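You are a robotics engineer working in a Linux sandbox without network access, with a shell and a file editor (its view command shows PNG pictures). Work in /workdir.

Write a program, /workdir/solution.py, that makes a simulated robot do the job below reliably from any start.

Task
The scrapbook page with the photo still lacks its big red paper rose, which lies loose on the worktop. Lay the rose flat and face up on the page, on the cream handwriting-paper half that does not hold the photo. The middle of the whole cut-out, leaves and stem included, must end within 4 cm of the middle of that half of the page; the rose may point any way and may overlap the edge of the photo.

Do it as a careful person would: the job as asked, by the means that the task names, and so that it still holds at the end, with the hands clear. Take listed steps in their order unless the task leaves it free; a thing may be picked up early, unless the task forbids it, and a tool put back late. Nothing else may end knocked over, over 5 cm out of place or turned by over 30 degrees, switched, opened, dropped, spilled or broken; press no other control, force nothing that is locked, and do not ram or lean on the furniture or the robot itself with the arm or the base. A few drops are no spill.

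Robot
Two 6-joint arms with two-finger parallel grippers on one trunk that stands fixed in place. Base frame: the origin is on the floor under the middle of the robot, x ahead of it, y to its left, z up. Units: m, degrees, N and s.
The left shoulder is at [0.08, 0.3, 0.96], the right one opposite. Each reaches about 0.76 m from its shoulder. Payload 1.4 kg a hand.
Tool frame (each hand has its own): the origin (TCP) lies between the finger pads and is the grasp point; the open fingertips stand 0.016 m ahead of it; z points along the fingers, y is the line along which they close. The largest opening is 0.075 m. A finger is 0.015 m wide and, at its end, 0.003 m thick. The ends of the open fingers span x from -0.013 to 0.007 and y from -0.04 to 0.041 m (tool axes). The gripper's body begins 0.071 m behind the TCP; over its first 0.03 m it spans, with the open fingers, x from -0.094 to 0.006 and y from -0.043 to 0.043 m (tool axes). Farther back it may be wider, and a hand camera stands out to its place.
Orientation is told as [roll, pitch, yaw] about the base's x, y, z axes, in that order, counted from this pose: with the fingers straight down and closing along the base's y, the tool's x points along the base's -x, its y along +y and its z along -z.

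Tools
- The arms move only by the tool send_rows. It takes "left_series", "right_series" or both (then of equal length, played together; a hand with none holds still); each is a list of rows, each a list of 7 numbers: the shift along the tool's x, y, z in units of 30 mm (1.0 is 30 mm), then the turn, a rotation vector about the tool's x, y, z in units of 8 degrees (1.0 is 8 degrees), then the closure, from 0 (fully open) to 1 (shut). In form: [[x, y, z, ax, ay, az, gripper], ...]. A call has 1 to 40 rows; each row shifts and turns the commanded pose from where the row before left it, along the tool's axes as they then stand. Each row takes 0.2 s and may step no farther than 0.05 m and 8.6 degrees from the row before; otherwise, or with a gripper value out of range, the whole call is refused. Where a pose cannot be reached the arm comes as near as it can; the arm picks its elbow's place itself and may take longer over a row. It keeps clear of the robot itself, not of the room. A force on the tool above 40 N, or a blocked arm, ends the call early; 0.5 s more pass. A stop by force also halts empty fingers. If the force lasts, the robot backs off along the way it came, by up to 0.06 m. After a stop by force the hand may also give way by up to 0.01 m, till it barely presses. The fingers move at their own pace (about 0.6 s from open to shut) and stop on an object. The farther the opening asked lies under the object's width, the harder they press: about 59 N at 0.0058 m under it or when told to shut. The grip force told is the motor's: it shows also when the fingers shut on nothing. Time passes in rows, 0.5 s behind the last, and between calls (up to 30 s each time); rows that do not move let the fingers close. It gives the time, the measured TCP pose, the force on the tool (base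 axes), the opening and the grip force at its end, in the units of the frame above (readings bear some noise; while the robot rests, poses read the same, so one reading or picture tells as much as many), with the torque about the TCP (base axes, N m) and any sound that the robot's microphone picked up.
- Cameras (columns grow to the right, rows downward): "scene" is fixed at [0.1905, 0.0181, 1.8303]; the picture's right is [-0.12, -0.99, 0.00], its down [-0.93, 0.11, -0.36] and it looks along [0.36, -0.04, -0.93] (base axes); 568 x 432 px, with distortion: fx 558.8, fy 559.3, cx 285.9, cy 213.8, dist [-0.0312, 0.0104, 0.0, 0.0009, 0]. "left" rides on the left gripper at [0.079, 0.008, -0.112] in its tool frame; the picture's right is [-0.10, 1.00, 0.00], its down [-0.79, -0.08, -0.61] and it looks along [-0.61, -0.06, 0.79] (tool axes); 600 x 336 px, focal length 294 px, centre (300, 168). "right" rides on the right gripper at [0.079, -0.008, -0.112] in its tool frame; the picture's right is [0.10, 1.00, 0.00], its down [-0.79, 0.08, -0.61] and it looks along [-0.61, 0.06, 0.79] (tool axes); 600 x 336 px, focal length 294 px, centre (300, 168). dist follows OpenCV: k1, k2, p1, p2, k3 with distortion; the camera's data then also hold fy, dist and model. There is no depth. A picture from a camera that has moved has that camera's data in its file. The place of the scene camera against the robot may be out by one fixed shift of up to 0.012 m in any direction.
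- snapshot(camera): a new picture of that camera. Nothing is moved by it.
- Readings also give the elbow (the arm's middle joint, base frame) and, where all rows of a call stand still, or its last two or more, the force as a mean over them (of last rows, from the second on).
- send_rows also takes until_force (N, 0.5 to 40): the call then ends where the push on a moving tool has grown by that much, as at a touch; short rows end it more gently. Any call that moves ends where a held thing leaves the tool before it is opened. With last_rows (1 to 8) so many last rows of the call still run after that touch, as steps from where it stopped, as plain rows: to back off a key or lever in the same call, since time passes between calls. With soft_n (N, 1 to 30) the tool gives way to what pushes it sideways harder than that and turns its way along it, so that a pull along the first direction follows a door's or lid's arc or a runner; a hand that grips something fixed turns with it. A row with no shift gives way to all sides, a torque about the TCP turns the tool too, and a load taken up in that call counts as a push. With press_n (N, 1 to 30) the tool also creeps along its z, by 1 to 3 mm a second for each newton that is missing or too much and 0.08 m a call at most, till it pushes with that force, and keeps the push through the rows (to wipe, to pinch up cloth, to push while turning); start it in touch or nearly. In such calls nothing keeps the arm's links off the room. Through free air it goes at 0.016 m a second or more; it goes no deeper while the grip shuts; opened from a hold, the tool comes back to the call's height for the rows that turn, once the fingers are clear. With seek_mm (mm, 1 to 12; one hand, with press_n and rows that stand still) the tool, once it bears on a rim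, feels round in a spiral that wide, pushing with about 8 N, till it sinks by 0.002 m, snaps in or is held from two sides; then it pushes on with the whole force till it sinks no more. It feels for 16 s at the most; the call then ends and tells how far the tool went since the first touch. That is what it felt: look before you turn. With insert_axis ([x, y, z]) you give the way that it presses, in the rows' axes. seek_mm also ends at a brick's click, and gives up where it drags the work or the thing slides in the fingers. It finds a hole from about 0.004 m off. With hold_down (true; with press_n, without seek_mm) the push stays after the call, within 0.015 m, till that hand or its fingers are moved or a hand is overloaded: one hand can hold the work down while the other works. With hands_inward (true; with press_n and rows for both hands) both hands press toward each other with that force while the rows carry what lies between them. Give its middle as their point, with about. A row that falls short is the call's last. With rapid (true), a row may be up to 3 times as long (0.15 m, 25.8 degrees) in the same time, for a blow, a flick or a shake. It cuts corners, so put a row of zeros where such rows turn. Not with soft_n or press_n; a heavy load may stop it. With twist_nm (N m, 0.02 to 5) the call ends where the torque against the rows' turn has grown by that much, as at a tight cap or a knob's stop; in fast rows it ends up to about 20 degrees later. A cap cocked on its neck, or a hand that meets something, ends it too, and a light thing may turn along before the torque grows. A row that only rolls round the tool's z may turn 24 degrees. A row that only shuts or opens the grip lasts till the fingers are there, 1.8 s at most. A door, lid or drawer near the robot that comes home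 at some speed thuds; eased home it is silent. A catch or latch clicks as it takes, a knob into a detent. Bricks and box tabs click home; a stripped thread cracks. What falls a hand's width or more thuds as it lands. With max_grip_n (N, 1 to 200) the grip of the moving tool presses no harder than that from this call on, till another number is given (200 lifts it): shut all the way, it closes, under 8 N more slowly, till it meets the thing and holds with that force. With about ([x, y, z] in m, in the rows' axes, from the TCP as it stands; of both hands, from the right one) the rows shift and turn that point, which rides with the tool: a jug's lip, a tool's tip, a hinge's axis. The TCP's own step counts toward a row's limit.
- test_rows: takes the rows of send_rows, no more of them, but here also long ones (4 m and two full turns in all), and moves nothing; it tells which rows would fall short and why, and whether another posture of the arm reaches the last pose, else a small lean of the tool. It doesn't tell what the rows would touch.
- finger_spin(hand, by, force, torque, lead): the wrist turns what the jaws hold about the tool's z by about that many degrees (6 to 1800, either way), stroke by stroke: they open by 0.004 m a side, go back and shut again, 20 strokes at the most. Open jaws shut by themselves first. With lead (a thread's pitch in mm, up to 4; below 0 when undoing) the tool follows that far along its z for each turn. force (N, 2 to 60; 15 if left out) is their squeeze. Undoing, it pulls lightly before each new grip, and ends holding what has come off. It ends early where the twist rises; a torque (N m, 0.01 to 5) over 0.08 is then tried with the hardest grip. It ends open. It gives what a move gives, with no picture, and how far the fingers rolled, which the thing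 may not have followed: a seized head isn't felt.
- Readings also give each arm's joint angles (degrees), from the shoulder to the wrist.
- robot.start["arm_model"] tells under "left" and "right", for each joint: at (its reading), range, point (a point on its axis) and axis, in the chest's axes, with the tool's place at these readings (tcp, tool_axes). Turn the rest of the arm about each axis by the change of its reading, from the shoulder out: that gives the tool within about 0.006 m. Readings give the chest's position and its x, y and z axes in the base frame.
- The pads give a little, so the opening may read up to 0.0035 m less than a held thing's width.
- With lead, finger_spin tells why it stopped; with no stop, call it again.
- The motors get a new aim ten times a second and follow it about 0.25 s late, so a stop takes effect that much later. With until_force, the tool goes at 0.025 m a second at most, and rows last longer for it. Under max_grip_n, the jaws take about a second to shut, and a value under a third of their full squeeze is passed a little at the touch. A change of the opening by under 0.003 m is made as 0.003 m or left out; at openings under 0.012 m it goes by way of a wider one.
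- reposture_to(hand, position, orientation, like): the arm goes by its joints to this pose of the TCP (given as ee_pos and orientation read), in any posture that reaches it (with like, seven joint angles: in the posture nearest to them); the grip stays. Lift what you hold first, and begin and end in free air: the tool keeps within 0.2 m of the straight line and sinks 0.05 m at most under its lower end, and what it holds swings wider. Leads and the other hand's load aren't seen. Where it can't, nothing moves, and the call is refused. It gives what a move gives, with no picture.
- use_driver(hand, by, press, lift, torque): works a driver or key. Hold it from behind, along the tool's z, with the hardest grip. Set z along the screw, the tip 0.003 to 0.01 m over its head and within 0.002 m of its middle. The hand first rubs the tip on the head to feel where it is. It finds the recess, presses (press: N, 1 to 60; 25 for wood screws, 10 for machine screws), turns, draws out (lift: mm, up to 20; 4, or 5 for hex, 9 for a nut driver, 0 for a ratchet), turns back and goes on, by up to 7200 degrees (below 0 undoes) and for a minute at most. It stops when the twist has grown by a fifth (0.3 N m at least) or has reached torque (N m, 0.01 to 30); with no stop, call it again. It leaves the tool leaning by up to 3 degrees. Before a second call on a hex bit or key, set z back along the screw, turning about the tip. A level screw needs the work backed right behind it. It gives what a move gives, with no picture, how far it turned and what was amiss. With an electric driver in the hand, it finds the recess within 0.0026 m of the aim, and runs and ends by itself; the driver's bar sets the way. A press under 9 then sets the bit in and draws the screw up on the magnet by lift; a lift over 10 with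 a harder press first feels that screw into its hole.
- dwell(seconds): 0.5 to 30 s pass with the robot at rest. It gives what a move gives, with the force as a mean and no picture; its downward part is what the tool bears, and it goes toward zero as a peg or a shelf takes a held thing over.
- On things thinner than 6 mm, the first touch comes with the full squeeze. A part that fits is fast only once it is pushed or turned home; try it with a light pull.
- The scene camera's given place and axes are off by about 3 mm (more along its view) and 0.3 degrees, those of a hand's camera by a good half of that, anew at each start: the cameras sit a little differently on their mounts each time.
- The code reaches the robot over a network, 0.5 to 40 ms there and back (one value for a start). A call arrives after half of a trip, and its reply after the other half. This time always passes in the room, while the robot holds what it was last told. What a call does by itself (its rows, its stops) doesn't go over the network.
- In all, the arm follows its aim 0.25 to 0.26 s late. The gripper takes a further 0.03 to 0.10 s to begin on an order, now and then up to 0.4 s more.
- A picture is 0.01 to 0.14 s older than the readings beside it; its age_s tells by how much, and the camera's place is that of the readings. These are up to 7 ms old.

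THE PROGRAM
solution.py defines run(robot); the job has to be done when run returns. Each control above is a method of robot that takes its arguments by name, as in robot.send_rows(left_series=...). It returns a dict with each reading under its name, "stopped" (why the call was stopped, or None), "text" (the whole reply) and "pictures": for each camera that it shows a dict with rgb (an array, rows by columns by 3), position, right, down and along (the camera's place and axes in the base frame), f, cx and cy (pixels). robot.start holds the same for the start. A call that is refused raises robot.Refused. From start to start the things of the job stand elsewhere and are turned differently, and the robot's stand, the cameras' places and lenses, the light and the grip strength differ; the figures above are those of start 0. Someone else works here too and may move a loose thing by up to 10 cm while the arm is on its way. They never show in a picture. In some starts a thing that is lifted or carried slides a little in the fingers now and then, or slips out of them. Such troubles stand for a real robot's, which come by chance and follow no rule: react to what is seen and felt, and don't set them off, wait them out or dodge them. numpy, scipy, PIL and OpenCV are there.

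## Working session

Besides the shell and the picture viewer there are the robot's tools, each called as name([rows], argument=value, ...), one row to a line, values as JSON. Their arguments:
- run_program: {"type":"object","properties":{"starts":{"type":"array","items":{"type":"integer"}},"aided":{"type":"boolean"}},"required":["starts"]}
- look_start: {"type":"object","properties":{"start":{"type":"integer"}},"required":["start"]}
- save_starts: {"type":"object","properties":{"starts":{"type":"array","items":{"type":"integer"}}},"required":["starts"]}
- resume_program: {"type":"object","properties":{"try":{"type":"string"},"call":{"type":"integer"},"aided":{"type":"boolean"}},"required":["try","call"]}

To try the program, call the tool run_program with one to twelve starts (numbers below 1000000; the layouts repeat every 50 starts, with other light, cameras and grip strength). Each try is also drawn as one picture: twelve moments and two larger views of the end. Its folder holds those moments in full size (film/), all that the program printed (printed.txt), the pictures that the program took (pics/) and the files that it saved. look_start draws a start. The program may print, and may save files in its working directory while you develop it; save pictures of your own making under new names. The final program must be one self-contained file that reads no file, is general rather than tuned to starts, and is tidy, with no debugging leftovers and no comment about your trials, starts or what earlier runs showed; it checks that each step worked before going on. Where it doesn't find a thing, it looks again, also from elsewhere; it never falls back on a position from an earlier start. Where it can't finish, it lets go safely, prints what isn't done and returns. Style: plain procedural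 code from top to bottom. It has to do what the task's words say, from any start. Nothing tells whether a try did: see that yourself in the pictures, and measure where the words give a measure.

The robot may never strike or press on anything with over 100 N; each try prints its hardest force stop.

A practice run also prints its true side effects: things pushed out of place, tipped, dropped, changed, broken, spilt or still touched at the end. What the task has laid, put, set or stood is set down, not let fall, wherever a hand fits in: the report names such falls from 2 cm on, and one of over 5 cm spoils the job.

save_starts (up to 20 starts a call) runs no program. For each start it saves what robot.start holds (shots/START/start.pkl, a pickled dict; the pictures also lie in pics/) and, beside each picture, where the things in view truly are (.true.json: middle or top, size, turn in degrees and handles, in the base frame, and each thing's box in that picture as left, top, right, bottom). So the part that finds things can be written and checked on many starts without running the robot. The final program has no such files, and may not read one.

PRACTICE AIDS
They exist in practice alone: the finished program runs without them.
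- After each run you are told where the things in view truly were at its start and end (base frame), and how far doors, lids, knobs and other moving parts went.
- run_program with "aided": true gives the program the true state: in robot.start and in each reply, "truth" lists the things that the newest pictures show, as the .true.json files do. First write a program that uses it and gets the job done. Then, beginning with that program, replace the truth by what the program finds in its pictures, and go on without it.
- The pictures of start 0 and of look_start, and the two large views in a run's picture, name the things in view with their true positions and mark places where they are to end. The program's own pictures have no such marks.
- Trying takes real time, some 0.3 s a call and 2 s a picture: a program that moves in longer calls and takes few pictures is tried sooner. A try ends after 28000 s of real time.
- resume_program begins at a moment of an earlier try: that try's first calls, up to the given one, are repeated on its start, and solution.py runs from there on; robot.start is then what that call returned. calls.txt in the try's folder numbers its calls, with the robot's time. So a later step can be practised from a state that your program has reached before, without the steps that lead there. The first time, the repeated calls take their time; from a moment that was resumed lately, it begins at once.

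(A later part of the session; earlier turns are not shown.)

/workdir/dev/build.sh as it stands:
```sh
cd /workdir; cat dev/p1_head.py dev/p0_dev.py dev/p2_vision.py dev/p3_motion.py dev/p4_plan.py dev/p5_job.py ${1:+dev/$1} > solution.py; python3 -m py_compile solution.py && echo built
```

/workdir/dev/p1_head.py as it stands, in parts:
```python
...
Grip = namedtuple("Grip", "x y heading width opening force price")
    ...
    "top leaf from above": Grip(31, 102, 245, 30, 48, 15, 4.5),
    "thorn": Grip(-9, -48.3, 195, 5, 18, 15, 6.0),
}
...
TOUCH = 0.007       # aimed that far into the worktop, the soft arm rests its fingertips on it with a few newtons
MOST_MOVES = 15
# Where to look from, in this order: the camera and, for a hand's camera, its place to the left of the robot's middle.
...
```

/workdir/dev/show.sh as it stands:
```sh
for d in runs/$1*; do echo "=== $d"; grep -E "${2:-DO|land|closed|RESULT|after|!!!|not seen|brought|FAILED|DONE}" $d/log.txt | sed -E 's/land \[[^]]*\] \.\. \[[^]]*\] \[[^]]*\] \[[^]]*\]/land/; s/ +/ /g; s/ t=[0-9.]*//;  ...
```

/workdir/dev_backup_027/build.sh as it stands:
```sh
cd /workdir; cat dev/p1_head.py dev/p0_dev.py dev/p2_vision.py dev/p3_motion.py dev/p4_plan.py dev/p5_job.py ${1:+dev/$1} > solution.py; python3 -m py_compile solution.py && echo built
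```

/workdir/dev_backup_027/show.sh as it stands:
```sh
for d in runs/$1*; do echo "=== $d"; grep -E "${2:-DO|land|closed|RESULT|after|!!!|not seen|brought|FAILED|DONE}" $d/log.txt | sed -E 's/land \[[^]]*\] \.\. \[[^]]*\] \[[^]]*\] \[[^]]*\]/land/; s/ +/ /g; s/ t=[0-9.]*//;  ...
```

View /workdir/dev/rose_sharp.png

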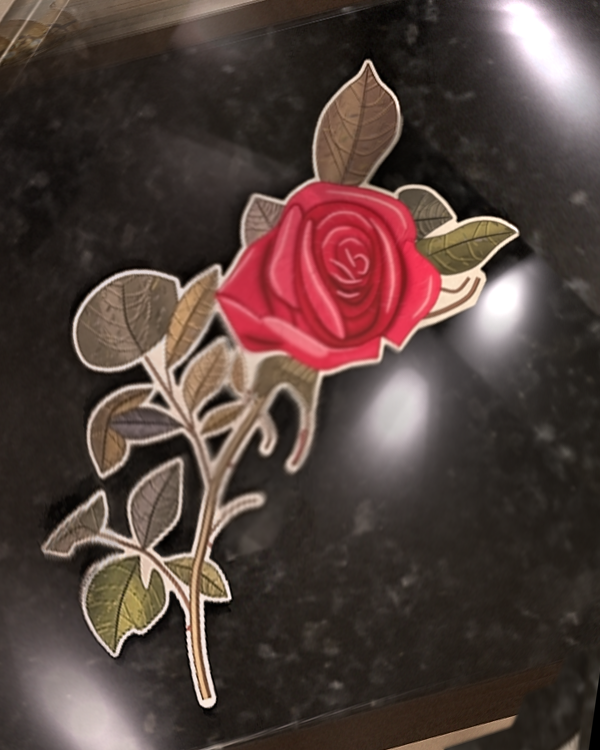

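```bash
cd /workdir && for n in 014 015 016 017 018 019; do sh dev/show.sh $n 'DO|closed|after|FAILED|want|lifted' 130; done 2>&1 | head -190; cat dev/ex9.py
```

```text
=== runs/014_start0
DO right stem heading 17.4 to [561.8 175.8] -45.0 True
 closed 6.9 [1.4 0.5 1.6]
 lifted [-1.6 -0.4 16.8]
DONE 6.1 moves 1
=== runs/014_start1
DO right top leaf heading -34.7 to [531.9 -291.5] 160.0 False
 closed 30.0 [0. -0.6 -0. ]
 lifted [0.1 -0.1 0.4]
DO right thorn from its tip heading -5.9 to [528.5 -295.5] -135.0 False
 closed 0.0 [3. -0.8 1.7]
 FAILED 0.0 T[0.535, -0.293, 0.903] 159.0 tilt 0
DO right thorn from its tip heading -5.9 to [528.5 -295.5] -135.0 False
 closed 0.0 [3.1 1.5 2.9]
 FAILED 0.0 T[0.535, -0.293, 0.903] 159.0 tilt 0
DO right thorn from its tip heading -5.9 to [528.5 -295.5] -135.0 False
 closed 0.0 [4.8 0.1 2.7]
 FAILED 0.0 T[0.535, -0.293, 0.903] 159.0 tilt 0
DO right thorn from its tip heading -5.9 to [528.5 -295.5] -135.0 False
 closed 4.2 [1.8 2.6 0.1]
 lifted [0.1 0.3 0.7]
DO right stem heading -41.9 to [570.8 125. ] -50.0 True
 closed 6.7 [1.4 -1.2 0.3]
 lifted [-1.7 -3.4 16.4]
DONE 1.0 moves 6
=== runs/014_start2
DO right thorn from its root heading 0.4 to [563.4 -309.9] -60.0 False
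 FAILED 20.4 T[0.539, -0.241, 0.903] -16.0 tilt 0
DO right thorn from its root heading 0.4 to [563.4 -309.9] -60.0 False
 FAILED 20.4 T[0.539, -0.241, 0.903] -16.0 tilt 0
DO right left leaves heading 22.4 to [603.5 -230. ] -60.0 False
 closed 53.8 [0.4 -2.1 -0.2]
 lifted [-0.3 -1. 0.2]
DO right stem heading 41.7 to [565.4 155.8] -45.0 True
 closed 6.5 [1.7 -2.5 -0. ]
 lifted [-1.1 -1.1 16.8]
DONE 18.9 moves 4
=== runs/014_start22
DO right low leaves from above heading -13.9 to [523.5 -304.8] -30.0 False
 closed 57.4 [0.9 1.7 -0.5]
 lifted [0.4 -0.1 1.2]
 FAILED 28.4 T[0.58, -0.26, 0.903] 52.0 tilt 0
DO right low leaves from above heading -13.9 to [523.5 -304.8] -30.0 False
 closed 56.0 [4.6 0.2 -0.6]
 lifted [0. 0.5 1.1]
 FAILED 39.8 T[0.566, -0.27, 0.903] 41.0 tilt 0
DO right thorn from its root heading 56.9 to [560.9 -304.4] -60.0 False
 closed 4.2 [0.4 -2. -0.1]
 lifted [-0.4 -0.2 3.4]
DO right stem heading 34.6 to [562. 161.3] -45.0 True
 closed 6.2 [0.1 1.2 -0.1]
 lifted [-1.7 1.1 17.6]
DONE 3.6 moves 4
=== runs/015_start1
DO sepal 2.3 margin 105.3
 closed 0.0 [8.1 0.3 4.6]
 after T[0.566, -0.35, 0.903] 95.0 tilt 0 target [533.5 -316.2] 60.0
DO low leaves from above 21.3 margin 11.8
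 closed 0.0 [-0.2 -0.8 5.9]
 after T[0.566, -0.35, 0.903] 95.0 tilt 0 target [533.5 -316.2] 95.0
DO top leaf -34.7 margin 89.6
 closed 30.2 [0.6 1.6 0. ]
 lifted [-0.3 0.4 0.3]
 after T[0.557, -0.348, 0.903] 103.0 tilt 0 target [533.5 -316.2] 160.0
DO thorn from its tip -61.4 margin 16.7
 closed 3.9 [-0.6 0.9 0.5]
 lifted [-0.6 0.4 -0.2]
 after T[0.557, -0.348, 0.903] 103.0 tilt 0 target [533.5 -316.2] -170.0
DO thorn from its tip -61.4 margin 16.7
 closed 0.0 [-0.7 0.2 6.1]
 after T[0.557, -0.348, 0.903] 103.0 tilt 0 target [533.5 -316.2] 140.0
DO thorn from its tip -61.4 margin 16.7
 closed 3.6 [-0.7 1.1 1.1]
 lifted [-1.8 1. -0. ]
 after T[0.557, -0.348, 0.903] 103.0 tilt 0 target [533.5 -316.2] 170.0
DO thorn from its tip -61.4 margin 16.7
 closed 0.0 [-3.5 2.6 5. ]
 after T[0.557, -0.348, 0.903] 103.0 tilt 0 target [533.5 -316.2] 130.0
DO top leaf -26.4 margin 78.9
 closed 30.0 [0.8 1.4 0.2]
 lifted [-0.1 0. 0.4]
 after T[0.532, -0.312, 0.903] 91.0 tilt 0 target [533.5 -316.2] 90.0
=== runs/015_start2
DO thorn from its root 0.4 margin 101.1
 closed 0.0 [5.4 -0.7 -0.2]
 after T[0.539, -0.241, 0.903] -16.0 tilt 0 target [525.4 -285.2] 20.0
DO thorn from its root 0.4 margin 101.1
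 closed 3.4 [2.3 -1.2 -0.1]
 lifted [-0.1 -1. 0.2]
 after T[0.518, -0.281, 0.903] -27.0 tilt 0 target [525.4 -285.2] -30.0
DO thorn from its root -10.9 margin 87.8
 closed 0.5 [5.9 3.1 -0.2]
 after T[0.518, -0.281, 0.903] -27.0 tilt 0 target [525.4 -285.2] 10.0
DO left leaves 11.1 margin 62.0
 closed 53.5 [1.7 -2.5 -0.7]
 lifted [-0. -0.2 0.3]
 after T[0.518, -0.281, 0.903] -27.0 tilt 0 target [525.4 -285.2] -30.0
DO thorn from its root -10.9 margin 87.8
 closed 0.0 [4.8 -0. -0.1]
 after T[0.518, -0.281, 0.903] -27.0 tilt 0 target [525.4 -285.2] -70.0
DO low leaves from below 79.1 margin 31.5
 closed 55.9 [-0. -1.1 0.4]
 lifted [-0.1 0.2 0.5]
 after T[0.518, -0.281, 0.903] -27.0 tilt 0 target [525.4 -285.2] -110.0
DO low leaves from below 79.1 margin 31.5
 closed 55.7 [1. -1.3 0.5]
 lifted [0.3 0.1 2.7]
 after T[0.521, -0.284, 0.903] -29.0 tilt 0 target [525.4 -285.2] -140.0
DO thorn from its tip 165.7 margin -111.6
 after T[0.521, -0.284, 0.903] -29.0 tilt 0 target [525.4 -285.2] 150.0
=== runs/015_start22
DO low leaves from above -21.9 margin 72.5
 closed 56.0 [2.3 0.4 -1.6]
 lifted [-0.3 0. 0.5]
 after T[0.55, -0.188, 0.903] 51.0 tilt 0 target [522.9 -279.8] 80.0
DO sepal -41.6 margin 59.4
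 closed 0.0 [3.4 0.2 3.9]
 after T[0.55, -0.188, 0.903] 51.0 tilt 0 target [522.9 -279.8] 50.0
DO low leaves from above -22.6 margin 97.0
 closed 56.2 [1.4 0.7 -2. ]
 after T[0.55, -0.188, 0.903] 51.0 tilt 0 target [522.9 -279.8] 80.0
DO sepal -41.6 margin 59.4
 closed 0.0 [2.9 -1. 3.7]
 after T[0.55, -0.188, 0.903] 51.0 tilt 0 target [522.9 -279.8] 100.0
DO low leaves from above -22.6 margin 97.0
 closed 56.2 [1.5 0.6 -1.9]
 lifted [-0.3 0.3 0.8]
 after T[0.55, -0.188, 0.903] 51.0 tilt 0 target [522.9 -279.8] 40.0
DO thorn from its root 67.4 margin 37.8
 closed 4.0 [1. 0.6 0.8]
 lifted [-0.8 -0.1 0.9]
 after T[0.522, -0.284, 0.903] -2.0 tilt 0 target [522.9 -279.8] 0.0
DO thorn from its root 14.4 margin 102.8
 closed 4.0 [2. 0.3 -0.6]
 lifted [-0.4 -0.4 0.5]
 after T[0.527, -0.283, 0.903] 25.0 tilt 0 target [522.9 -279.8] 30.0
=== runs/016_start2
DO thorn from its root 10 0.4
 closed w 0.0 aim [0.4 1.6 -9.8] read [5.1 2.5 1. ] [0.3 -1.3 0.3] cam [5. 4.2 1.3] [0.3 -1.4 0.3] 0.7 T[0.603, -0.233, 0.903] -16
DO thorn from its root 10 -0.4
 closed w 0.0 aim [1.2 1.2 -10.3] read [5.8 1.6 -0.7] [0.4 -1.4 0.3] cam [6.7 3.5 -0.6] [0.4 -1.6 0.3] 0.7 T[0.603, -0.233, 0.903]
DO left leaves 10 21.6
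 closed w 52.8 aim [1.5 0.4 -7.4] read [2.5 -1.4 -0.4] [-0.4 -0.9 0.2] cam [3.4 -0.6 -0.6] [-0.4 -1. -0. ] 0.8 T[0.603, -0.233, 0.
=== runs/016_start22
DO low leaves from above 10 -21.9
 closed w 55.6 aim [-0.2 -0.2 -11.4] read [1.5 0.7 -2.1] [-0.2 -1.7 -0.7] cam [-0.6 0. -1.3] [-0.4 -1.5 -1.3] 0.5 T[0.58, -0.261, 
DO low leaves from above 20 -21.1
 closed w 56.0 aim [0. -1.2 -11. ] read [1.4 0.5 -1.4] [-0. -1.6 -0.4] cam [1.4 0.2 -1.4] [-0.2 -1.5 -0.3] 0.5 T[0.58, -0.261, 0.9
DO low leaves from above 5 -21.1
 closed w 56.2 aim [-0.1 -2.4 -8.5] read [1.2 0.6 -1.5] [-0. -1.7 -0.4] cam [1.2 0.2 -1.1] [-0.2 -1.5 -0.4] 0.5 T[0.58, -0.261, 0.
=== runs/017_start1
DO t258 -6.7 margin 78.2
 closed 29.1 [3.8 -0.4 -0.3]
 lifted [3.6 0.7 0.4]
 after T[0.564, -0.298, 0.903] 137.0 tilt 0 target [553.5 -316.2] 160.0
DO t205 -18.2 margin 83.5
 closed 35.6 [0.2 3.1 0.1]
 lifted [-0. 0.6 0.2]
 after T[0.564, -0.298, 0.903] 137.0 tilt 0 target [553.5 -316.2] -160.0
DO s+ -98.2 margin -147.2
DO s- -147.2 margin -213.2
DO ll 174.8 margin -219.5
DO t290 66.8 margin 53.9
 closed 0.0 [3.5 0.9 4.1]
 after T[0.564, -0.298, 0.903] 137.0 tilt 0 target [553.5 -316.2] 90.0
DO t230 6.8 margin 86.1
 closed 31.4 [1.4 1.3 0.7]
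 lifted [-0.3 -0.6 0.2]
 after T[0.553, -0.316, 0.903] 168.0 tilt 0 target [553.5 -316.2] 170.0
=== runs/017_start2
DO s- 60.4 margin 66.0
 closed 7.4 [1.7 2.6 -1.1]
 after T[0.523, -0.329, 0.903] -27.0 tilt 0 target [545.4 -285.3] -90.0
DO s+ 98.4 margin -34.5
DO t205 178.4 margin -150.4
DO t290 -96.6 margin -65.8
DO la -100.6 margin 30.1
 after T[0.523, -0.329, 0.903] -27.0 tilt 0 target [545.4 -285.3] 0.0
DO ll 11.4 margin 70.4
 closed 53.8 [1.1 -1.7 -0.5]
 lifted [-0.3 -0.8 0.3]
 after T[0.539, -0.285, 0.903] -59.0 tilt 0 target [545.4 -285.3] -60.0
DO lb 47.0 margin 89.8
 closed 9.4 [1.7 0.9 1.8]
 after T[0.555, -0.316, 0.903] -92.0 tilt 0 target [545.4 -285.3] -120.0
DO s- -16.1 margin 70.1
 closed 10.6 [3.2 0.4 -1.1]
 lifted [3.9 1.5 0.4]
 after T[0.555, -0.316, 0.903] -92.0 tilt 0 target [545.4 -285.3] -20.0
=== runs/017_start22
GRIPS.update({'TL255':Grip(31,101.3,255,32,48,15,1),'TL268':Grip(31.5,103,268,34,50,15,1),'TL284':Grip(31,100.5,284,37,53,15,1),'TL300':Grip(30,104,300,40,56,15,1),
 'LO284':Grip(-50.5,-85,284,58,74,15,1),'LO308':Grip(-44,-93,308,55,72,15,1),'RL340':Grip(-67,25.5,340,43,56,15,1),'RL356':Grip(-70,24,352,41,54,15,1),
 'TL216':Grip(35,105,216,33,46,15,1),'LL218':Grip(-67.5,-76,218,53,70,15,1),'LL204':Grip(-77,-83,204,57,72,15,1),'RT204':Grip(83,59,204,18,32,15,1),'SL180':Grip(78,48.5,184,37,52,15,1)})
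PLAN={40:[('TL255',80),('TL255',50),('TL268',85),('TL268',45),('TL284',80),('TL284',40),('TL300',75),('LO284',40),('LO284',75),('LO308',30),('RL340',0),('RL356',30)],
      170:[('TL216',135),('TL216',170),('LL218',135),('LL218',170),('LL204',135),('LL204',170),('RT204',135),('RT204',170),('SL180',135),('SL180',170)]}
def run(robot):
    bot = {"robot": robot, "reading": robot.start, "closure": dict.fromkeys(SIDE, 0.0),
           "rose": rose_model(), "page": page_model(), "aided":True}
    bot["aim"] = {hand: measured(bot, hand) for hand in SIDE}
    hand='right'; park(bot,hand); park(bot,'left')
    rose,page=survey(bot)
    for name,yaw in PLAN[min(PLAN,key=lambda k:abs(wrap(k-yaw_of(rose))))]:
        m=reach_margin(hand,tool_over(rose@grip_spot(name)))*1000
        if m<-30: continue
        if abs(wrap(yaw-yaw_of(rose)))<15: yaw=yaw_of(rose)-30*np.sign(yaw_of(rose@grip_spot(name)))
        target=page@flat_pose(0.37,-0.02,0.003,0); target=flat_pose(*target[:3,3],yaw)
        h0=yaw_of(rose@grip_spot(name))
        r=take_hold(bot,hand,name,rose,0); w=bot['reading']['right_width']*1000
        ok=r is not None and bring(bot,hand,name,r,target,False)
        SAY('RESULT',name,h0,m,w,r is not None,ok,bot['reading']['right_width']*1000)
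        let_go(bot,hand,name)
        rose=find_from_above(look(bot,'scene'),bot['rose'],0.904); SAY('   after',TRUTH(bot),'target',target[:2,3]*1000,yaw_of(target))
```

```bash
cd /workdir && for d in runs/018* runs/019*; do echo "== $d"; grep -E "RESULT|after|DO drag|want|dragged" $d/log.txt | sed -E 's/ +/ /g; s/ t=[0-9.]*//' | cut -c1-120; done | head -120
```

```text
== runs/018_start1
 pushed True [ 4.6 11.1 -1.9] [-7.8, 6.3, -0.1] want [ 563.4 -377.2] 143.5
 after T[0.584, -0.362, 0.903] 124.0 tilt 0
 pushed True [ 3.5 -2.9 2.7] [-8.2, -3.7, 0.9] want [ 597.6 -334.3] 54.2
 after T[0.624, -0.31, 0.903] 77.0 tilt 0
 pushed True [ 1.8 3.1 -2.7] [-4.8, 2.6, -0.2] want [ 616.6 -340.3] 143.6
 after T[0.625, -0.31, 0.903] 78.0 tilt 0
 pushed True [-0.3 5.4 -2.7] [-2.1, 1.9, 1.0] want [ 617.5 -340.2] 143.8
 after T[0.625, -0.31, 0.903] 78.0 tilt 0
 pushed True [ 0.7 7. -2.9] [-3.3, 1.3, 1.1] want [ 617.5 -340.8] 143.8
 after T[0.625, -0.31, 0.903] 78.0 tilt 0
 pushed True [ 2.4 2.9 -2.5] [-8.8, 5.7, -1.1] want [ 616.5 -340.8] 143.6
 after T[0.642, -0.303, 0.903] 100.0 tilt 0
 pushed True [ 2.5 5.4 -2. ] [-9.3, 3.6, -0.7] want [ 641.7 -327.6] 143.4
 after T[0.649, -0.28, 0.903] 135.0 tilt 0
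== runs/018_start2
 pushed True [ 6.2 -14.9 -1.7] [5.7, -2.5, 1.5] want [ 608.8 -184.1] -57.8
 after T[0.62, -0.201, 0.903] -19.0 tilt 0
 pushed False [ 21.3 -84. 0.8] [0.7, -0.9, 1.7] want [ 619.4 -144. ] -146.8
 after T[0.62, -0.195, 0.903] -29.0 tilt 0
 pushed False [ -2.5 -84.1 1.1] [-7.8, -7.2, -1.3] want [ 623.5 -142.4] -146.5
 after T[0.613, -0.194, 0.903] -34.0 tilt 0
 pushed False [ 7.2 -85.1 2.2] [5.0, 3.1, 2.5] want [ 618.8 -142.4] -146.4
 after T[0.613, -0.194, 0.903] -34.0 tilt 0
 pushed False [ 5. -87. 2.3] [4.8, 2.6, 2.2] want [ 619.3 -143.1] -146.5
 after T[0.613, -0.194, 0.903] -34.0 tilt 0
 pushed False [ -7.6 -70.1 1.4] [-0.3, -0.6, -0.8] want [ 617.5 -142.8] -146.4
 after T[0.613, -0.194, 0.903] -34.0 tilt 0
 pushed False [-10.4 -76. 2.2] [10.2, 8.7, 3.4] want [ 617.7 -144.6] -146.4
 after T[0.613, -0.194, 0.903] -34.0 tilt 0
== runs/018_start22
 pushed True [ 4.8 13.7 1. ] [-6.5, 3.5, 3.2] want [ 554.2 -392.6] 149.1
 after T[0.558, -0.403, 0.903] 96.0 tilt 0
 pushed True [ 7.8 -28.9 3. ] [-10.3, -5.9, 2.2] want [ 567.1 -381.8] 56.5
 after T[0.581, -0.393, 0.903] 76.0 tilt 0
 pushed True [14.5 16.3 6.5] [2.0, -0.4, 3.3] want [ 574.5 -417.5] 146.6
 after T[0.601, -0.386, 0.903] 97.0 tilt 0
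 pushed True [ 4.1 -9.8 3.8] [-10.7, -3.8, 0.7] want [ 611.9 -364.9] 56.4
 after T[0.608, -0.384, 0.903] 91.0 tilt 0
 pushed True [-1.5 17.5 1.3] [-5.7, 5.4, 1.0] want [ 608. -405.2] 146.0
 after T[0.608, -0.384, 0.903] 91.0 tilt 0
 pushed True [ -4.9 -78. 5.5] [-12.8, -11.3, 3.2] want [ 619. -364.8] 56.5
 after T[0.608, -0.384, 0.903] 91.0 tilt 0
 pushed True [ 5. 16.7 3.9] [-6.0, 5.2, 2.2] want [ 609.3 -403.1] 146.4
 after T[0.623, -0.37, 0.903] 120.0 tilt 0
== runs/019_start1
RESULT top leaf True True 29.7
 after T[0.544, -0.317, 0.903] 160.0 tilt 0 target [ 543.5 -316.2] 160.0
RESULT top leaf True True 30.0
 after T[0.541, -0.316, 0.903] 69.0 tilt 0 target [ 543.5 -316.2] 70.0
RESULT stem from above True True 6.4
 after T[0.544, -0.318, 0.903] 10.0 tilt 0 target [ 543.5 -316.2] 10.0
RESULT left leaves True True 53.5
 after T[0.546, -0.316, 0.903] -69.0 tilt 0 target [ 543.5 -316.2] -70.0
RESULT left leaves True True 53.2
 after T[0.543, -0.319, 0.903] 10.0 tilt 0 target [ 543.5 -316.2] 10.0
RESULT stem from above True True 6.4
 after T[0.542, -0.322, 0.903] 90.0 tilt 0 target [ 543.5 -316.2] 90.0
RESULT top leaf True True 30.0
 after T[0.54, -0.324, 0.903] -165.0 tilt 0 target [ 543.5 -316.2] -165.0
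== runs/019_start2
RESULT left leaves True True 53.0
 after T[0.536, -0.289, 0.903] 15.0 tilt 0 target [ 535.4 -285.2] 15.0
RESULT stem from above True True 6.5
 after T[0.533, -0.289, 0.903] 81.0 tilt 0 target [ 535.4 -285.2] 80.0
RESULT top leaf True True 29.8
 after T[0.541, -0.286, 0.903] 150.0 tilt 0 target [ 535.4 -285.2] 150.0
RESULT top leaf True True 30.0
 after T[0.535, -0.288, 0.903] -170.0 tilt 0 target [ 535.4 -285.2] -170.0
RESULT top leaf True True 30.0
 after T[0.534, -0.275, 0.903] 82.0 tilt 0 target [ 535.4 -285.2] 80.0
RESULT stem from above True True 6.5
 after T[0.532, -0.284, 0.903] 12.0 tilt 0 target [ 535.4 -285.2] 10.0
RESULT left leaves True True 53.0
 after T[0.532, -0.284, 0.903] -49.0 tilt 0 target [ 535.4 -285.2] -50.0
== runs/019_start22
RESULT stem from above True True 6.4
 after T[0.54, -0.279, 0.903] 89.0 tilt 0 target [ 532.9 -279.8] 90.0
RESULT top leaf True False 10.4
 after T[0.537, -0.283, 0.903] 134.0 tilt 0 target [ 532.9 -279.8] 160.0
RESULT top leaf True True 29.8
 after T[0.53, -0.28, 0.903] 73.0 tilt 0 target [ 532.9 -279.8] 75.0
RESULT stem from above True True 6.4
 after T[0.538, -0.282, 0.903] 9.0 tilt 0 target [ 532.9 -279.8] 10.0
RESULT left leaves True False 24.0
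 after T[0.535, -0.285, 0.903] -31.0 tilt 0 target [ 532.9 -279.8] -60.0
RESULT left leaves True True 53.6
 after T[0.539, -0.284, 0.903] 13.0 tilt 0 target [ 532.9 -279.8] 15.0
RESULT stem from above True True 6.4
 after T[0.541, -0.279, 0.903] 49.0 tilt 0 target [ 532.9 -279.8] 50.0
```

```bash
cd /workdir && grep -l -E "RL340|RL356|DO drag" runs/*/log.txt; for d in $(grep -l -E "RL340|RL356|DO drag" runs/*/log.txt); do echo "== $d"; grep -E "RESULT|after|DO drag|want|dragged" $d | sed -E 's/ +/ /g; s/ t=[0-9.]*//' | cut -c1-120; done | head -130
```

```text
runs/021_start22/log.txt
runs/021_start31/log.txt
runs/023_start16/log.txt
runs/023_start24/log.txt
== runs/021_start22/log.txt
DO drag 10 40 (-60, 0) 0 margin 125.5 T[0.58, -0.26, 0.903] 52.0 tilt 0
 dragged True [1. 0.1 0.3] [-7.2, -2.6, 1.2] T[0.535, -0.184, 0.903] 52.0 tilt 0
 dragged True [14.2 -0.9 0.6] [7.2, 1.2, 0.7] T[0.535, -0.184, 0.903] 52.0 tilt 0
 dragged True [15. -0.4 -0.1] [5.5, 0.9, 1.5] T[0.535, -0.184, 0.903] 52.0 tilt 0
 dragged True [14.6 0.1 -0.1] [4.2, 0.5, 0.9] T[0.535, -0.184, 0.903] 52.0 tilt 0
 want [ 480. -188.2] 53.3
 after T[0.535, -0.184, 0.903] 52.0 tilt 0
DO drag 20 40 (-40, 0) 0 margin 113.7 T[0.535, -0.184, 0.903] 52.0 tilt 0
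 dragged True [ 7.6 -0.8 -0.7] [1.9, 0.7, 5.6] T[0.535, -0.184, 0.903] 52.0 tilt 0
 dragged True [20.2 -3.6 -1.2] [8.4, 2.0, 3.9] T[0.535, -0.184, 0.903] 52.0 tilt 0
 dragged True [20.6 -2.9 -1.1] [5.3, 1.6, 2.1] T[0.535, -0.184, 0.903] 52.0 tilt 0
 dragged True [20.8 -2.6 -1.2] [4.8, 1.5, 3.1] T[0.535, -0.184, 0.903] 52.0 tilt 0
 want [ 498.5 -185.3] 53.5
 after T[0.535, -0.184, 0.903] 52.0 tilt 0
DO drag 15 40 (0, 0) 50 margin 122.1 T[0.535, -0.184, 0.903] 52.0 tilt 0
 dragged True [ 2. 1.1 -0.5] [-0.7, -0.8, 3.5] T[0.535, -0.184, 0.903] 52.0 tilt 0
 dragged True [ 7.4 1.4 -1.7] [4.6, 2.1, 4.5] T[0.535, -0.184, 0.903] 52.0 tilt 0
 dragged True [ 8.9 -0.6 -1.8] [-0.4, 0.9, 1.3] T[0.535, -0.184, 0.903] 52.0 tilt 0
 dragged True [ 8.9 -1.7 -1.4] [-4.7, -0.9, 1.0] T[0.535, -0.184, 0.903] 52.0 tilt 0
 want [ 562.4 -158.7] 103.4
 after T[0.535, -0.184, 0.903] 52.0 tilt 0
DO drag 15 10 (20, -30) 0 margin 113.7 T[0.535, -0.184, 0.903] 52.0 tilt 0
 dragged True [ 4.9 1. -0.4] [2.5, 2.3, 4.1] T[0.535, -0.184, 0.903] 52.0 tilt 0
 dragged True [ 3.6 7.7 -0.9] [-3.3, 0.0, 2.6] T[0.535, -0.184, 0.903] 52.0 tilt 0
 dragged True [ 4.7 8.6 -0.7] [-5.5, 0.3, 1.7] T[0.535, -0.184, 0.903] 52.0 tilt 0
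 dragged True [ 4.8 8.9 -0.9] [-5.3, -0.2, 2.5] T[0.535, -0.184, 0.903] 52.0 tilt 0
 want [ 559.9 -215. ] 53.5
 after T[0.535, -0.184, 0.903] 52.0 tilt 0
== runs/021_start31/log.txt
DO drag 10 40 (-60, 0) 0 margin 46.0 T[0.634, -0.413, 0.903] 24.0 tilt 0
 dragged True [ 1.7 0.6 -0.3] [-7.4, 1.6, -0.3] T[0.634, -0.413, 0.903] 24.0 tilt 0
 dragged True [14.1 1.8 1.2] [10.9, -0.9, 2.7] T[0.634, -0.413, 0.903] 24.0 tilt 0
 dragged True [14. 2. 0.4] [6.8, -0.3, 1.5] T[0.634, -0.413, 0.903] 24.0 tilt 0
 dragged True [13.5 1.9 0.1] [7.4, -0.1, 1.4] T[0.634, -0.413, 0.903] 24.0 tilt 0
 want [ 581.3 -418.3] 24.5
 after T[0.634, -0.413, 0.903] 24.0 tilt 0
DO drag 20 40 (-40, 0) 0 margin 46.0 T[0.634, -0.413, 0.903] 24.0 tilt 0
 dragged True [ 3. 0.3 -0.3] [-4.4, 1.1, 1.5] T[0.634, -0.413, 0.903] 24.0 tilt 0
 dragged True [17.8 1. 0.3] [6.6, -1.1, 3.9] T[0.634, -0.413, 0.903] 24.0 tilt 0
 dragged True [21.7 1.8 0.4] [7.1, 0.1, 2.2] T[0.634, -0.413, 0.903] 24.0 tilt 0
 dragged True [21.4 1.7 0.5] [5.6, 0.2, 2.7] T[0.634, -0.413, 0.903] 24.0 tilt 0
 want [ 597.8 -419. ] 24.4
 after T[0.634, -0.413, 0.903] 24.0 tilt 0
DO drag 15 40 (0, 0) 50 margin 33.4 T[0.634, -0.413, 0.903] 24.0 tilt 0
 dragged True [ 2. 1. -0.3] [-12.1, 0.0, -1.0] T[0.634, -0.413, 0.903] 24.0 tilt 0
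 dragged True [6.2 1.6 0.5] [5.0, 0.6, 2.6] T[0.634, -0.413, 0.903] 24.0 tilt 0
 dragged True [ 5.6 -0.6 0.4] [-5.8, 1.6, 1.5] T[0.634, -0.413, 0.903] 24.0 tilt 0
 dragged True [ 7.2 -1.8 0.5] [-7.5, 2.6, -1.2] T[0.634, -0.413, 0.903] 24.0 tilt 0
 want [ 676.5 -404.6] 74.5
 after T[0.634, -0.413, 0.903] 24.0 tilt 0
DO drag 15 10 (20, -30) 0 margin 46.0 T[0.634, -0.413, 0.903] 24.0 tilt 0
 dragged True [ 0.1 0.2 -0.4] [-8.0, 1.0, 0.7] T[0.634, -0.413, 0.903] 24.0 tilt 0
 dragged True [ 1.9 4. -0. ] [-7.0, 3.0, 0.1] T[0.634, -0.413, 0.903] 24.0 tilt 0
 dragged True [3. 4.2 0.3] [-6.8, 1.8, -0.3] T[0.634, -0.413, 0.903] 24.0 tilt 0
 dragged True [2.7 4.7 0.8] [-7.9, 1.7, 0.0] T[0.634, -0.413, 0.903] 24.0 tilt 0
 want [ 658.9 -447.7] 24.4
 after T[0.634, -0.413, 0.903] 24.0 tilt 0
== runs/023_start16/log.txt
RESULT TL255 -71.0 7.4 0.0 False False 0.0
 after T[0.494, -0.326, 0.903] 43.0 tilt 0 target [ 501. -305.6] 80.0
RESULT TL255 -61.6 55.0 29.6 True True 29.6
 after T[0.53, -0.274, 0.903] 94.0 tilt 0 target [ 501. -305.6] 73.4
RESULT TL268 1.9 64.9 25.2 False False 25.2
 after T[0.549, -0.255, 0.903] 106.0 tilt 0 target [ 501. -305.6] 63.9
RESULT TL268 13.9 70.9 37.4 True False 22.1
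 after T[0.549, -0.255, 0.903] 106.0 tilt 0 target [ 501. -305.6] 45.0
RESULT TL284 29.9 76.6 46.8 False False 46.8
 after T[0.549, -0.255, 0.903] 106.0 tilt 0 target [ 501. -305.6] 80.0
RESULT TL284 29.9 76.6 47.3 False False 47.3
 after T[0.549, -0.255, 0.903] 106.0 tilt 0 target [ 501. -305.6] 40.0
RESULT TL300 45.9 85.9 0.0 False False 0.0
 after T[0.549, -0.255, 0.903] 106.0 tilt 0 target [ 501. -305.6] 75.0
RESULT LO284 29.9 32.2 55.4 True False 26.0
 after T[0.549, -0.255, 0.903] 106.0 tilt 0 target [ 501. -305.6] 40.0
RESULT LO284 29.9 32.2 55.9 True False 44.2
 after T[0.549, -0.255, 0.903] 106.0 tilt 0 target [ 501. -305.6] 75.0
RESULT LO308 53.9 -8.4 74.1 False False 74.1
 after T[0.549, -0.255, 0.903] 106.0 tilt 0 target [ 501. -305.6] 30.0
RESULT RL340 85.9 -9.9 56.2 False False 56.2
 after T[0.549, -0.255, 0.903] 106.0 tilt 0 target [ 501. -305.6] 0.0
== runs/023_start24/log.txt
RESULT TL255 -29.2 89.7 30.8 True False 6.4
 after T[0.538, -0.25, 0.903] 84.0 tilt 0 target [ 549. -281.] 105.8
RESULT TL255 -20.9 83.5 33.9 True False 10.9
 after T[0.538, -0.25, 0.903] 84.0 tilt 0 target [ 549. -281.] 50.0
RESULT TL268 -7.9 74.9 37.8 True False 15.1
 after T[0.538, -0.25, 0.903] 84.0 tilt 0 target [ 549. -281.] 114.1
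RESULT TL268 -7.9 74.9 37.2 True False 22.7
 after T[0.538, -0.25, 0.903] 84.0 tilt 0 target [ 549. -281.] 45.0
RESULT TL284 8.1 71.4 0.0 False False 0.0
 after T[0.538, -0.25, 0.903] 84.0 tilt 0 target [ 549. -281.] 54.1
RESULT TL284 8.1 71.4 0.0 False False 0.0
 after T[0.538, -0.25, 0.903] 84.0 tilt 0 target [ 549. -281.] 40.0
RESULT TL300 24.1 71.3 55.7 False False 55.7
 after T[0.538, -0.25, 0.903] 84.0 tilt 0 target [ 549. -281.] 54.1
RESULT LO284 8.1 72.0 56.8 True False 42.3
 after T[0.555, -0.236, 0.903] 75.0 tilt 0 target [ 549. -281.] 40.0
RESULT LO284 -0.9 67.7 56.0 True True 56.0
 after T[0.551, -0.272, 0.903] 100.0 tilt 0 target [ 549. -281.] 105.1
RESULT LO308 48.4 -4.3 73.9 False False 73.9
 after T[0.551, -0.272, 0.903] 100.0 tilt 0 target [ 549. -281.] 30.0
RESULT RL340 80.4 -4.4 55.7 False False 55.7
 after T[0.551, -0.272, 0.903] 100.0 tilt 0 target [ 549. -281.] 0.0
```

```bash
cd /workdir && cp dev_backup_027/p*.py dev/ && python3 - <<'E'
s=open('dev/p1_head.py').read()
s=s.replace('''    "thorn": Grip''','''    "round leaf": Grip(-60.5, 25, 332, 46, 56, 15, 7.0),
    "thorn": Grip''')
open('dev/p1_head.py','w').write(s)
E
sh dev/build.sh
```

```text
built
```

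resume_program(try="027_start31", call=14, aided=true)

```text
start 31: the program ran to its end; ended at 405 s after 309 calls; force stops 0; side effects: none; picture: runs/030_start31/film.png
truly, at the start (base frame, m): paper rose middle [0.634, -0.413, 0.903], turned 24.0 degrees; scrapbook page middle [0.62, 0.0, 0.9], turned -90.0 degrees; foam square middle [0.733, 0.293, 0.901], turned -90.0 degrees; foam square middle [0.733, 0.281, 0.901], turned -90.0 degrees; foam square middle [0.733, 0.269, 0.901], turned -90.0 degrees; foam square middle [0.745, 0.269, 0.901], turned -90.0 degrees; foam square middle [0.745, 0.256, 0.901], turned -90.0 degrees; foam square middle [0.745, 0.244, 0.901], turned -90.0 degrees; foam square middle [0.745, 0.231, 0.901], turned -90.0 degrees; foam square middle [0.758, 0.256, 0.901], turned -90.0 degrees; foam square middle [0.758, 0.244, 0.901], turned -90.0 degrees; foam square middle [0.758, 0.231, 0.901], turned -90.0 degrees; foam square middle [0.758, 0.219, 0.901], turned -90.0 degrees; foam square middle [0.758, 0.207, 0.901], turned -90.0 degrees; foam square liner middle [0.77, 0.25, 0.9], turned -90.0 degrees; foam square middle [0.77, 0.231, 0.901], turned -90.0 degrees
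truly, at the end (base frame, m): paper rose middle [0.679, -0.499, 0.903], turned 23.0 degrees; scrapbook page middle [0.62, 0.0, 0.9], turned -90.0 degrees; top right drawer unit drawer middle [0.677, -0.6, 0.779], slid to 0.0 (shut 0.0, open 0.475); top left drawer unit drawer middle [0.677, 0.6, 0.779], slid to 0.0 (shut 0.0, open 0.475); foam square middle [0.733, 0.306, 0.901], turned -90.0 degrees; foam square middle [0.733, 0.293, 0.901], turned -90.0 degrees
truly, parts that move: top right drawer unit drawer slides from 0 (shut) to 475 (open) mm: 0 at the start, 0 to 0 on the way, 0 at the end; top left drawer unit drawer slides from 0 (shut) to 475 (open) mm: 0 at the start, 0 to 0 on the way, 0 at the end
The right hand missed or lost the rose (round leaf); looking again.
The right hand missed or lost the rose (round leaf); looking again.
A move ended early: out of reach
The right hand missed or lost the rose (round leaf); looking again.
The right hand missed or lost the rose (round leaf); looking again.
The right hand missed or lost the rose (round leaf); looking again.
The right hand missed or lost the rose (round leaf); looking again.
The right hand missed or lost the rose (round leaf); looking again.
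The right hand missed or lost the rose (round leaf); looking again.
The right hand missed or lost the rose (round leaf); looking again.
The right hand missed or lost the rose (round leaf); looking again.
The right hand missed or lost the rose (round leaf); looking again.
The right hand missed or lost the rose (round leaf); looking again.
The right hand missed or lost the rose (round leaf); looking again.
The right hand missed or lost the rose (round leaf); looking again.
The right hand missed or lost the rose (round leaf); looking again.
Not done: the rose is 572 mm from its place, and no hand gets it there.
```

```bash
cd /workdir && sh dev/show.sh 030 'DO|closed|!!!|not seen|over goal|FAILED|DONE|hover|survey|brought|lifted' 170 | head -70
```

```text
=== runs/030_start31
survey scene [685.4 -492.6 23. ] [627.1 3.7 -90.1] [(0.73, 1.0), (0.66, 1.0)] T[0.678, -0.499, 0.903] 23.0 tilt 0
DO right round leaf 0 heading -5.0 to [566.8 -311.2] -35.0 False
 closed 0.0 [4.1 1.8 3.2]
 FAILED 0.0 T[0.679, -0.499, 0.903] 23.0 tilt 0
survey scene [685.6 -492.6 23. ] [627.1 3.7 -90.1] [(0.74, 1.0), (0.66, 1.0)] T[0.679, -0.499, 0.903] 23.0 tilt 0
DO right round leaf 0 heading -5.0 to [566.8 -311.2] -35.0 False
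 closed 0.0 [6.8 2.2 3.3]
 FAILED 0.0 T[0.679, -0.499, 0.903] 23.0 tilt 0
!!! stopped None ["right hand out of reach, approached as far as the arm can: row 1 (row 1: the arm can't take that pose from this posture; short by 0.0 m and 5.0 degrees
survey scene [685.5 -492.6 23. ] [627.1 3.7 -90.1] [(0.73, 1.0), (0.66, 1.0)] T[0.679, -0.499, 0.903] 23.0 tilt 0
DO right round leaf 5 heading -5.0 to [566.8 -311.2] -35.0 False
 closed 55.5 [-2.3 -2.8 -1. ]
 FAILED 55.5 T[0.679, -0.499, 0.903] 23.0 tilt 0
survey scene [685.6 -492.6 23. ] [627.1 3.7 -90.1] [(0.74, 1.0), (0.66, 1.0)] T[0.679, -0.499, 0.903] 23.0 tilt 0
DO right round leaf 5 heading -5.0 to [566.8 -311.2] -35.0 False
 closed 57.0 [-1.9 -2.1 -2.6]
 FAILED 57.0 T[0.679, -0.499, 0.903] 23.0 tilt 0
survey scene [685.6 -492.6 23.1] [627.1 3.7 -90.1] [(0.73, 1.0), (0.66, 1.0)] T[0.679, -0.499, 0.903] 23.0 tilt 0
DO right round leaf 5 heading -4.9 to [566.8 -311.2] -35.0 False
 closed 55.5 [-1.2 -1.9 -2.8]
 FAILED 55.5 T[0.679, -0.499, 0.903] 23.0 tilt 0
survey scene [685.6 -492.6 23.1] [627.1 3.7 -90.1] [(0.73, 1.0), (0.66, 1.0)] T[0.679, -0.499, 0.903] 23.0 tilt 0
DO right round leaf 5 heading -4.9 to [566.8 -311.2] -35.0 False
 closed 54.8 [-2.6 -2.8 -0.9]
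 FAILED 54.8 T[0.679, -0.499, 0.903] 23.0 tilt 0
survey scene [685.5 -492.6 23. ] [627.1 3.7 -90.1] [(0.74, 1.0), (0.66, 1.0)] T[0.679, -0.499, 0.903] 23.0 tilt 0
DO right round leaf 5 heading -5.0 to [566.8 -311.2] -35.0 False
 closed 56.6 [-1.7 -3.4 -1.4]
 FAILED 56.6 T[0.679, -0.499, 0.903] 23.0 tilt 0
survey scene [685.5 -492.6 23. ] [627.1 3.7 -90.1] [(0.74, 1.0), (0.66, 1.0)] T[0.679, -0.499, 0.903] 23.0 tilt 0
DO right round leaf 5 heading -5.0 to [566.8 -311.2] -35.0 False
 closed 57.0 [-1. -2. -1.3]
 FAILED 57.0 T[0.679, -0.499, 0.903] 23.0 tilt 0
survey scene [685.5 -492.6 23. ] [627.1 3.7 -90.1] [(0.74, 1.0), (0.66, 1.0)] T[0.679, -0.499, 0.903] 23.0 tilt 0
DO right round leaf 5 heading -5.0 to [566.8 -311.2] -35.0 False
 closed 52.5 [-3.4 -2.1 -0.1]
 FAILED 52.5 T[0.679, -0.499, 0.903] 23.0 tilt 0
survey scene [685.5 -492.6 23.1] [627.1 3.7 -90.1] [(0.73, 1.0), (0.66, 1.0)] T[0.679, -0.499, 0.903] 23.0 tilt 0
DO right round leaf 5 heading -4.9 to [566.8 -311.2] -35.0 False
 closed 55.9 [-2.2 -2.8 -1.3]
 FAILED 55.9 T[0.679, -0.499, 0.903] 23.0 tilt 0
survey scene [685.5 -492.6 23.1] [627.1 3.7 -90.1] [(0.74, 1.0), (0.66, 1.0)] T[0.679, -0.499, 0.903] 23.0 tilt 0
DO right round leaf 5 heading -4.9 to [566.8 -311.2] -35.0 False
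 closed 57.0 [-0.7 -2.2 -0.8]
 FAILED 57.0 T[0.679, -0.499, 0.903] 23.0 tilt 0
survey scene [685.5 -492.6 23.1] [627.1 3.7 -90.1] [(0.73, 1.0), (0.66, 1.0)] T[0.679, -0.499, 0.903] 23.0 tilt 0
DO right round leaf 5 heading -4.9 to [566.8 -311.2] -35.0 False
 closed 53.3 [-3.3 -2.2 -0.9]
 FAILED 53.3 T[0.679, -0.499, 0.903] 23.0 tilt 0
survey scene [685.5 -492.6 23. ] [627.1 3.7 -90.1] [(0.74, 1.0), (0.66, 1.0)] T[0.679, -0.499, 0.903] 23.0 tilt 0
DO right round leaf 5 heading -5.0 to [566.8 -311.2] -35.0 False
 closed 56.2 [-1.6 -2.5 -1.4]
 FAILED 56.2 T[0.679, -0.499, 0.903] 23.0 tilt 0
survey scene [685.6 -492.6 23.1] [627.1 3.7 -90.1] [(0.73, 1.0), (0.66, 1.0)] T[0.679, -0.499, 0.903] 23.0 tilt 0
DO right round leaf 5 heading -4.9 to [566.8 -311.2] -35.0 False
 closed 57.0 [-0.9 -2.9 -1.1]
 FAILED 57.0 T[0.679, -0.499, 0.903] 23.0 tilt 0
survey scene [685.5 -492.6 23.1] [627.1 3.7 -90.1] [(0.73, 1.0), (0.66, 1.0)] T[0.679, -0.499, 0.903] 23.0 tilt 0
DO right round leaf 5 heading -4.9 to [566.8 -311.2] -35.0 False
 closed 54.0 [-3.5 -2. -1.1]
 FAILED 54.0 T[0.679, -0.499, 0.903] 23.0 tilt 0
survey scene [685.5 -492.6 23.1] [627.1 3.7 -90.1] [(0.73, 1.0), (0.66, 1.0)] T[0.679, -0.499, 0.903] 23.0 tilt 0
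```

```bash
cd /workdir && sed -i 's/"round leaf": Grip(.*/"round leaf": Grip(-63, 23.5, 332, 55, 64, 15, 7.0),/' dev/p1_head.py && sed -i 's/^MOST_MOVES = 15/MOST_MOVES = 7/' dev/p1_head.py && sh dev/build.sh; grep -E "land|low" runs/030_start31/log.txt | head -12 | cut -c1-220
```

```text
built
   low chg 3.8 tip [-7.3  6.8 13.9] tilt [-0.8 -2.9] [(0.68, 0.74)] T[0.678, -0.499, 0.903] 23.0 tilt 0 t=30.6
   land [-7.3, 3.1, 12.4, -3.6] .. [5.0, -1.8, 3.4, 10.4] [5.0, -1.7, 3.2, 12.7] [4.9, -1.6, 3.0, 15.0] [4.7, -1.2, 3.1, 17.6] [5.1, -1.6, 5.0]
   low chg 3.8 tip [-5.4  8.3 17.2] tilt [-0.8 -2.8] [(0.69, 0.79)] T[0.679, -0.499, 0.903] 23.0 tilt 0 t=55.2
   land [-6.4, 5.3, 17.1, 1.1] .. [4.1, -1.6, 3.1, 10.1] [3.9, -1.5, 3.3, 12.8] [3.8, -1.7, 2.8, 14.8] [3.8, -1.8, 2.6, 17.1] [4.7, -2.3, 4.8]
   low chg 4.0 tip [-15.8   5.5   1.1] tilt [-0.8 -2.8] [(0.69, 0.63)] T[0.679, -0.499, 0.903] 23.0 tilt 0 t=80.0
   land [-12.8, 3.2, 1.5, -14.5] .. [-0.8, -2.9, -1.0, 0.5] [-0.2, -3.1, -1.4, 2.6] [-0.0, -3.0, -1.3, 5.2] [0.4, -3.0, -1.1, 7.9] [-5.2, -1.1, 11.8]
   low chg 3.0 tip [-14.7   3.2   1.7] tilt [-0.8 -3. ] [(0.67, 0.64)] T[0.679, -0.499, 0.903] 23.0 tilt 0 t=105.8
   land [-12.9, 2.2, 1.2, -14.8] .. [-2.4, -2.5, -1.9, 2.1] [-2.4, -2.1, -1.9, 4.6] [-2.2, -2.0, -2.2, 6.8] [-1.8, -2.2, -2.7, 8.8] [-17.1, 3.8, 10.2]
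   low chg 3.8 tip [-16.1   3.9   0.4] tilt [-0.7 -2.8] [(0.68, 0.63)] T[0.679, -0.499, 0.903] 23.0 tilt 0 t=131.9
   land [-14.2, 1.3, 1.0, -15.0] .. [-4.8, -2.1, -1.9, 2.1] [-4.5, -2.1, -2.1, 4.4] [-4.1, -1.9, -2.2, 6.8] [-3.8, -1.9, -2.7, 8.8] [-19.2, 5.0, 12.8]
   low chg 4.0 tip [-15.8   5.5   0.6] tilt [-0.7 -2.7] [(0.67, 0.62)] T[0.679, -0.499, 0.903] 23.0 tilt 0 t=158.5
   land [-12.9, 2.9, 1.8, -14.2] .. [-1.2, -2.6, -0.7, 0.8] [-0.5, -3.2, -1.1, 2.9] [-0.1, -3.1, -1.3, 5.2] [-0.0, -2.8, -1.2, 7.8] [-10.1, 1.6, 8.9]
```

resume_program(try="027_start31", call=14, aided=true)

```text
start 31: the program ran to its end; ended at 195 s after 150 calls; force stops 0; side effects: none; picture: runs/031_start31/film.png
truly, at the start (base frame, m): paper rose middle [0.634, -0.413, 0.903], turned 24.0 degrees; scrapbook page middle [0.62, 0.0, 0.9], turned -90.0 degrees; foam square middle [0.733, 0.293, 0.901], turned -90.0 degrees; foam square middle [0.733, 0.281, 0.901], turned -90.0 degrees; foam square middle [0.733, 0.269, 0.901], turned -90.0 degrees; foam square middle [0.745, 0.269, 0.901], turned -90.0 degrees; foam square middle [0.745, 0.256, 0.901], turned -90.0 degrees; foam square middle [0.745, 0.244, 0.901], turned -90.0 degrees; foam square middle [0.745, 0.231, 0.901], turned -90.0 degrees; foam square middle [0.758, 0.256, 0.901], turned -90.0 degrees; foam square middle [0.758, 0.244, 0.901], turned -90.0 degrees; foam square middle [0.758, 0.231, 0.901], turned -90.0 degrees; foam square middle [0.758, 0.219, 0.901], turned -90.0 degrees; foam square middle [0.758, 0.207, 0.901], turned -90.0 degrees; foam square liner middle [0.77, 0.25, 0.9], turned -90.0 degrees; foam square middle [0.77, 0.231, 0.901], turned -90.0 degrees
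truly, at the end (base frame, m): paper rose middle [0.681, -0.493, 0.903], turned 28.0 degrees; scrapbook page middle [0.62, 0.0, 0.9], turned -90.0 degrees; top right drawer unit drawer middle [0.677, -0.6, 0.779], slid to 0.0 (shut 0.0, open 0.475); top left drawer unit drawer middle [0.677, 0.6, 0.779], slid to 0.0 (shut 0.0, open 0.475); foam square middle [0.733, 0.306, 0.901], turned -90.0 degrees
truly, parts that move: top right drawer unit drawer slides from 0 (shut) to 475 (open) mm: 0 at the start, 0 to 0 on the way, 0 at the end; top left drawer unit drawer slides from 0 (shut) to 475 (open) mm: 0 at the start, 0 to 0 on the way, 0 at the end
The right hand missed or lost the rose (round leaf); looking again.
The right hand missed or lost the rose (round leaf); looking again.
The right hand missed or lost the rose (round leaf); looking again.
The right hand missed or lost the rose (round leaf); looking again.
The right hand missed or lost the rose (round leaf); looking again.
The right hand missed or lost the rose (round leaf); looking again.
The right hand missed or lost the rose (round leaf); looking again.
Not done: the rose is 567 mm from its place, and no hand gets it there.
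```

```bash
cd /workdir && sh dev/show.sh 031 'DO|closed|!!!|not seen|over goal|FAILED|DONE|hover|survey|brought|lifted' 170 | head -70
```

```text
=== runs/031_start31
survey scene [685.4 -492.6 23. ] [627.1 3.7 -90.1] [(0.73, 1.0), (0.66, 1.0)] T[0.678, -0.499, 0.903] 23.0 tilt 0
DO right round leaf 0 heading -5.0 to [566.8 -311.2] -35.0 False
 closed 0.0 [5.4 -1.5 3.4]
 FAILED 0.0 T[0.681, -0.493, 0.903] 28.0 tilt 0
survey scene [687.9 -486.3 28.4] [627.1 3.7 -90.1] [(0.74, 1.0), (0.66, 1.0)] T[0.681, -0.493, 0.903] 28.0 tilt 0
DO right round leaf 5 heading 0.4 to [566.8 -311.2] -35.0 False
 closed 0.0 [5.7 2.7 3.2]
 FAILED 0.0 T[0.681, -0.493, 0.903] 28.0 tilt 0
survey scene [687.9 -486.3 28.4] [627.1 3.7 -90.1] [(0.73, 1.0), (0.66, 1.0)] T[0.681, -0.493, 0.903] 28.0 tilt 0
DO right round leaf 5 heading 0.4 to [566.8 -311.2] -35.0 False
 closed 0.0 [1.6 5.2 4.6]
 FAILED 0.0 T[0.681, -0.493, 0.903] 28.0 tilt 0
survey scene [687.9 -486.3 28.4] [627.1 3.7 -90.1] [(0.74, 1.0), (0.66, 1.0)] T[0.681, -0.493, 0.903] 28.0 tilt 0
DO right round leaf 5 heading 0.4 to [566.8 -311.2] -35.0 False
 closed 0.0 [5.3 3.3 4.4]
 FAILED 0.0 T[0.681, -0.493, 0.903] 28.0 tilt 0
survey scene [687.9 -486.3 28.4] [627.1 3.7 -90.1] [(0.73, 1.0), (0.66, 1.0)] T[0.681, -0.493, 0.903] 28.0 tilt 0
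DO right round leaf 5 heading 0.4 to [566.8 -311.2] -35.0 False
 closed 0.0 [7.3 0.9 4.2]
 FAILED 0.0 T[0.681, -0.493, 0.903] 28.0 tilt 0
survey scene [687.9 -486.3 28.4] [627.1 3.7 -90.1] [(0.74, 1.0), (0.66, 1.0)] T[0.681, -0.493, 0.903] 28.0 tilt 0
DO right round leaf 5 heading 0.4 to [566.8 -311.2] -35.0 False
 closed 0.0 [1.5 2.9 4.7]
 FAILED 0.0 T[0.681, -0.493, 0.903] 28.0 tilt 0
survey scene [687.9 -486.3 28.4] [627.1 3.7 -90.1] [(0.74, 1.0), (0.66, 1.0)] T[0.681, -0.493, 0.903] 28.0 tilt 0
DO right round leaf 5 heading 0.4 to [566.8 -311.2] -35.0 False
 FAILED 64.4 T[0.681, -0.493, 0.903] 28.0 tilt 0
survey scene [687.9 -486.3 28.4] [627.1 3.7 -90.1] [(0.74, 1.0), (0.66, 1.0)] T[0.681, -0.493, 0.903] 28.0 tilt 0
```

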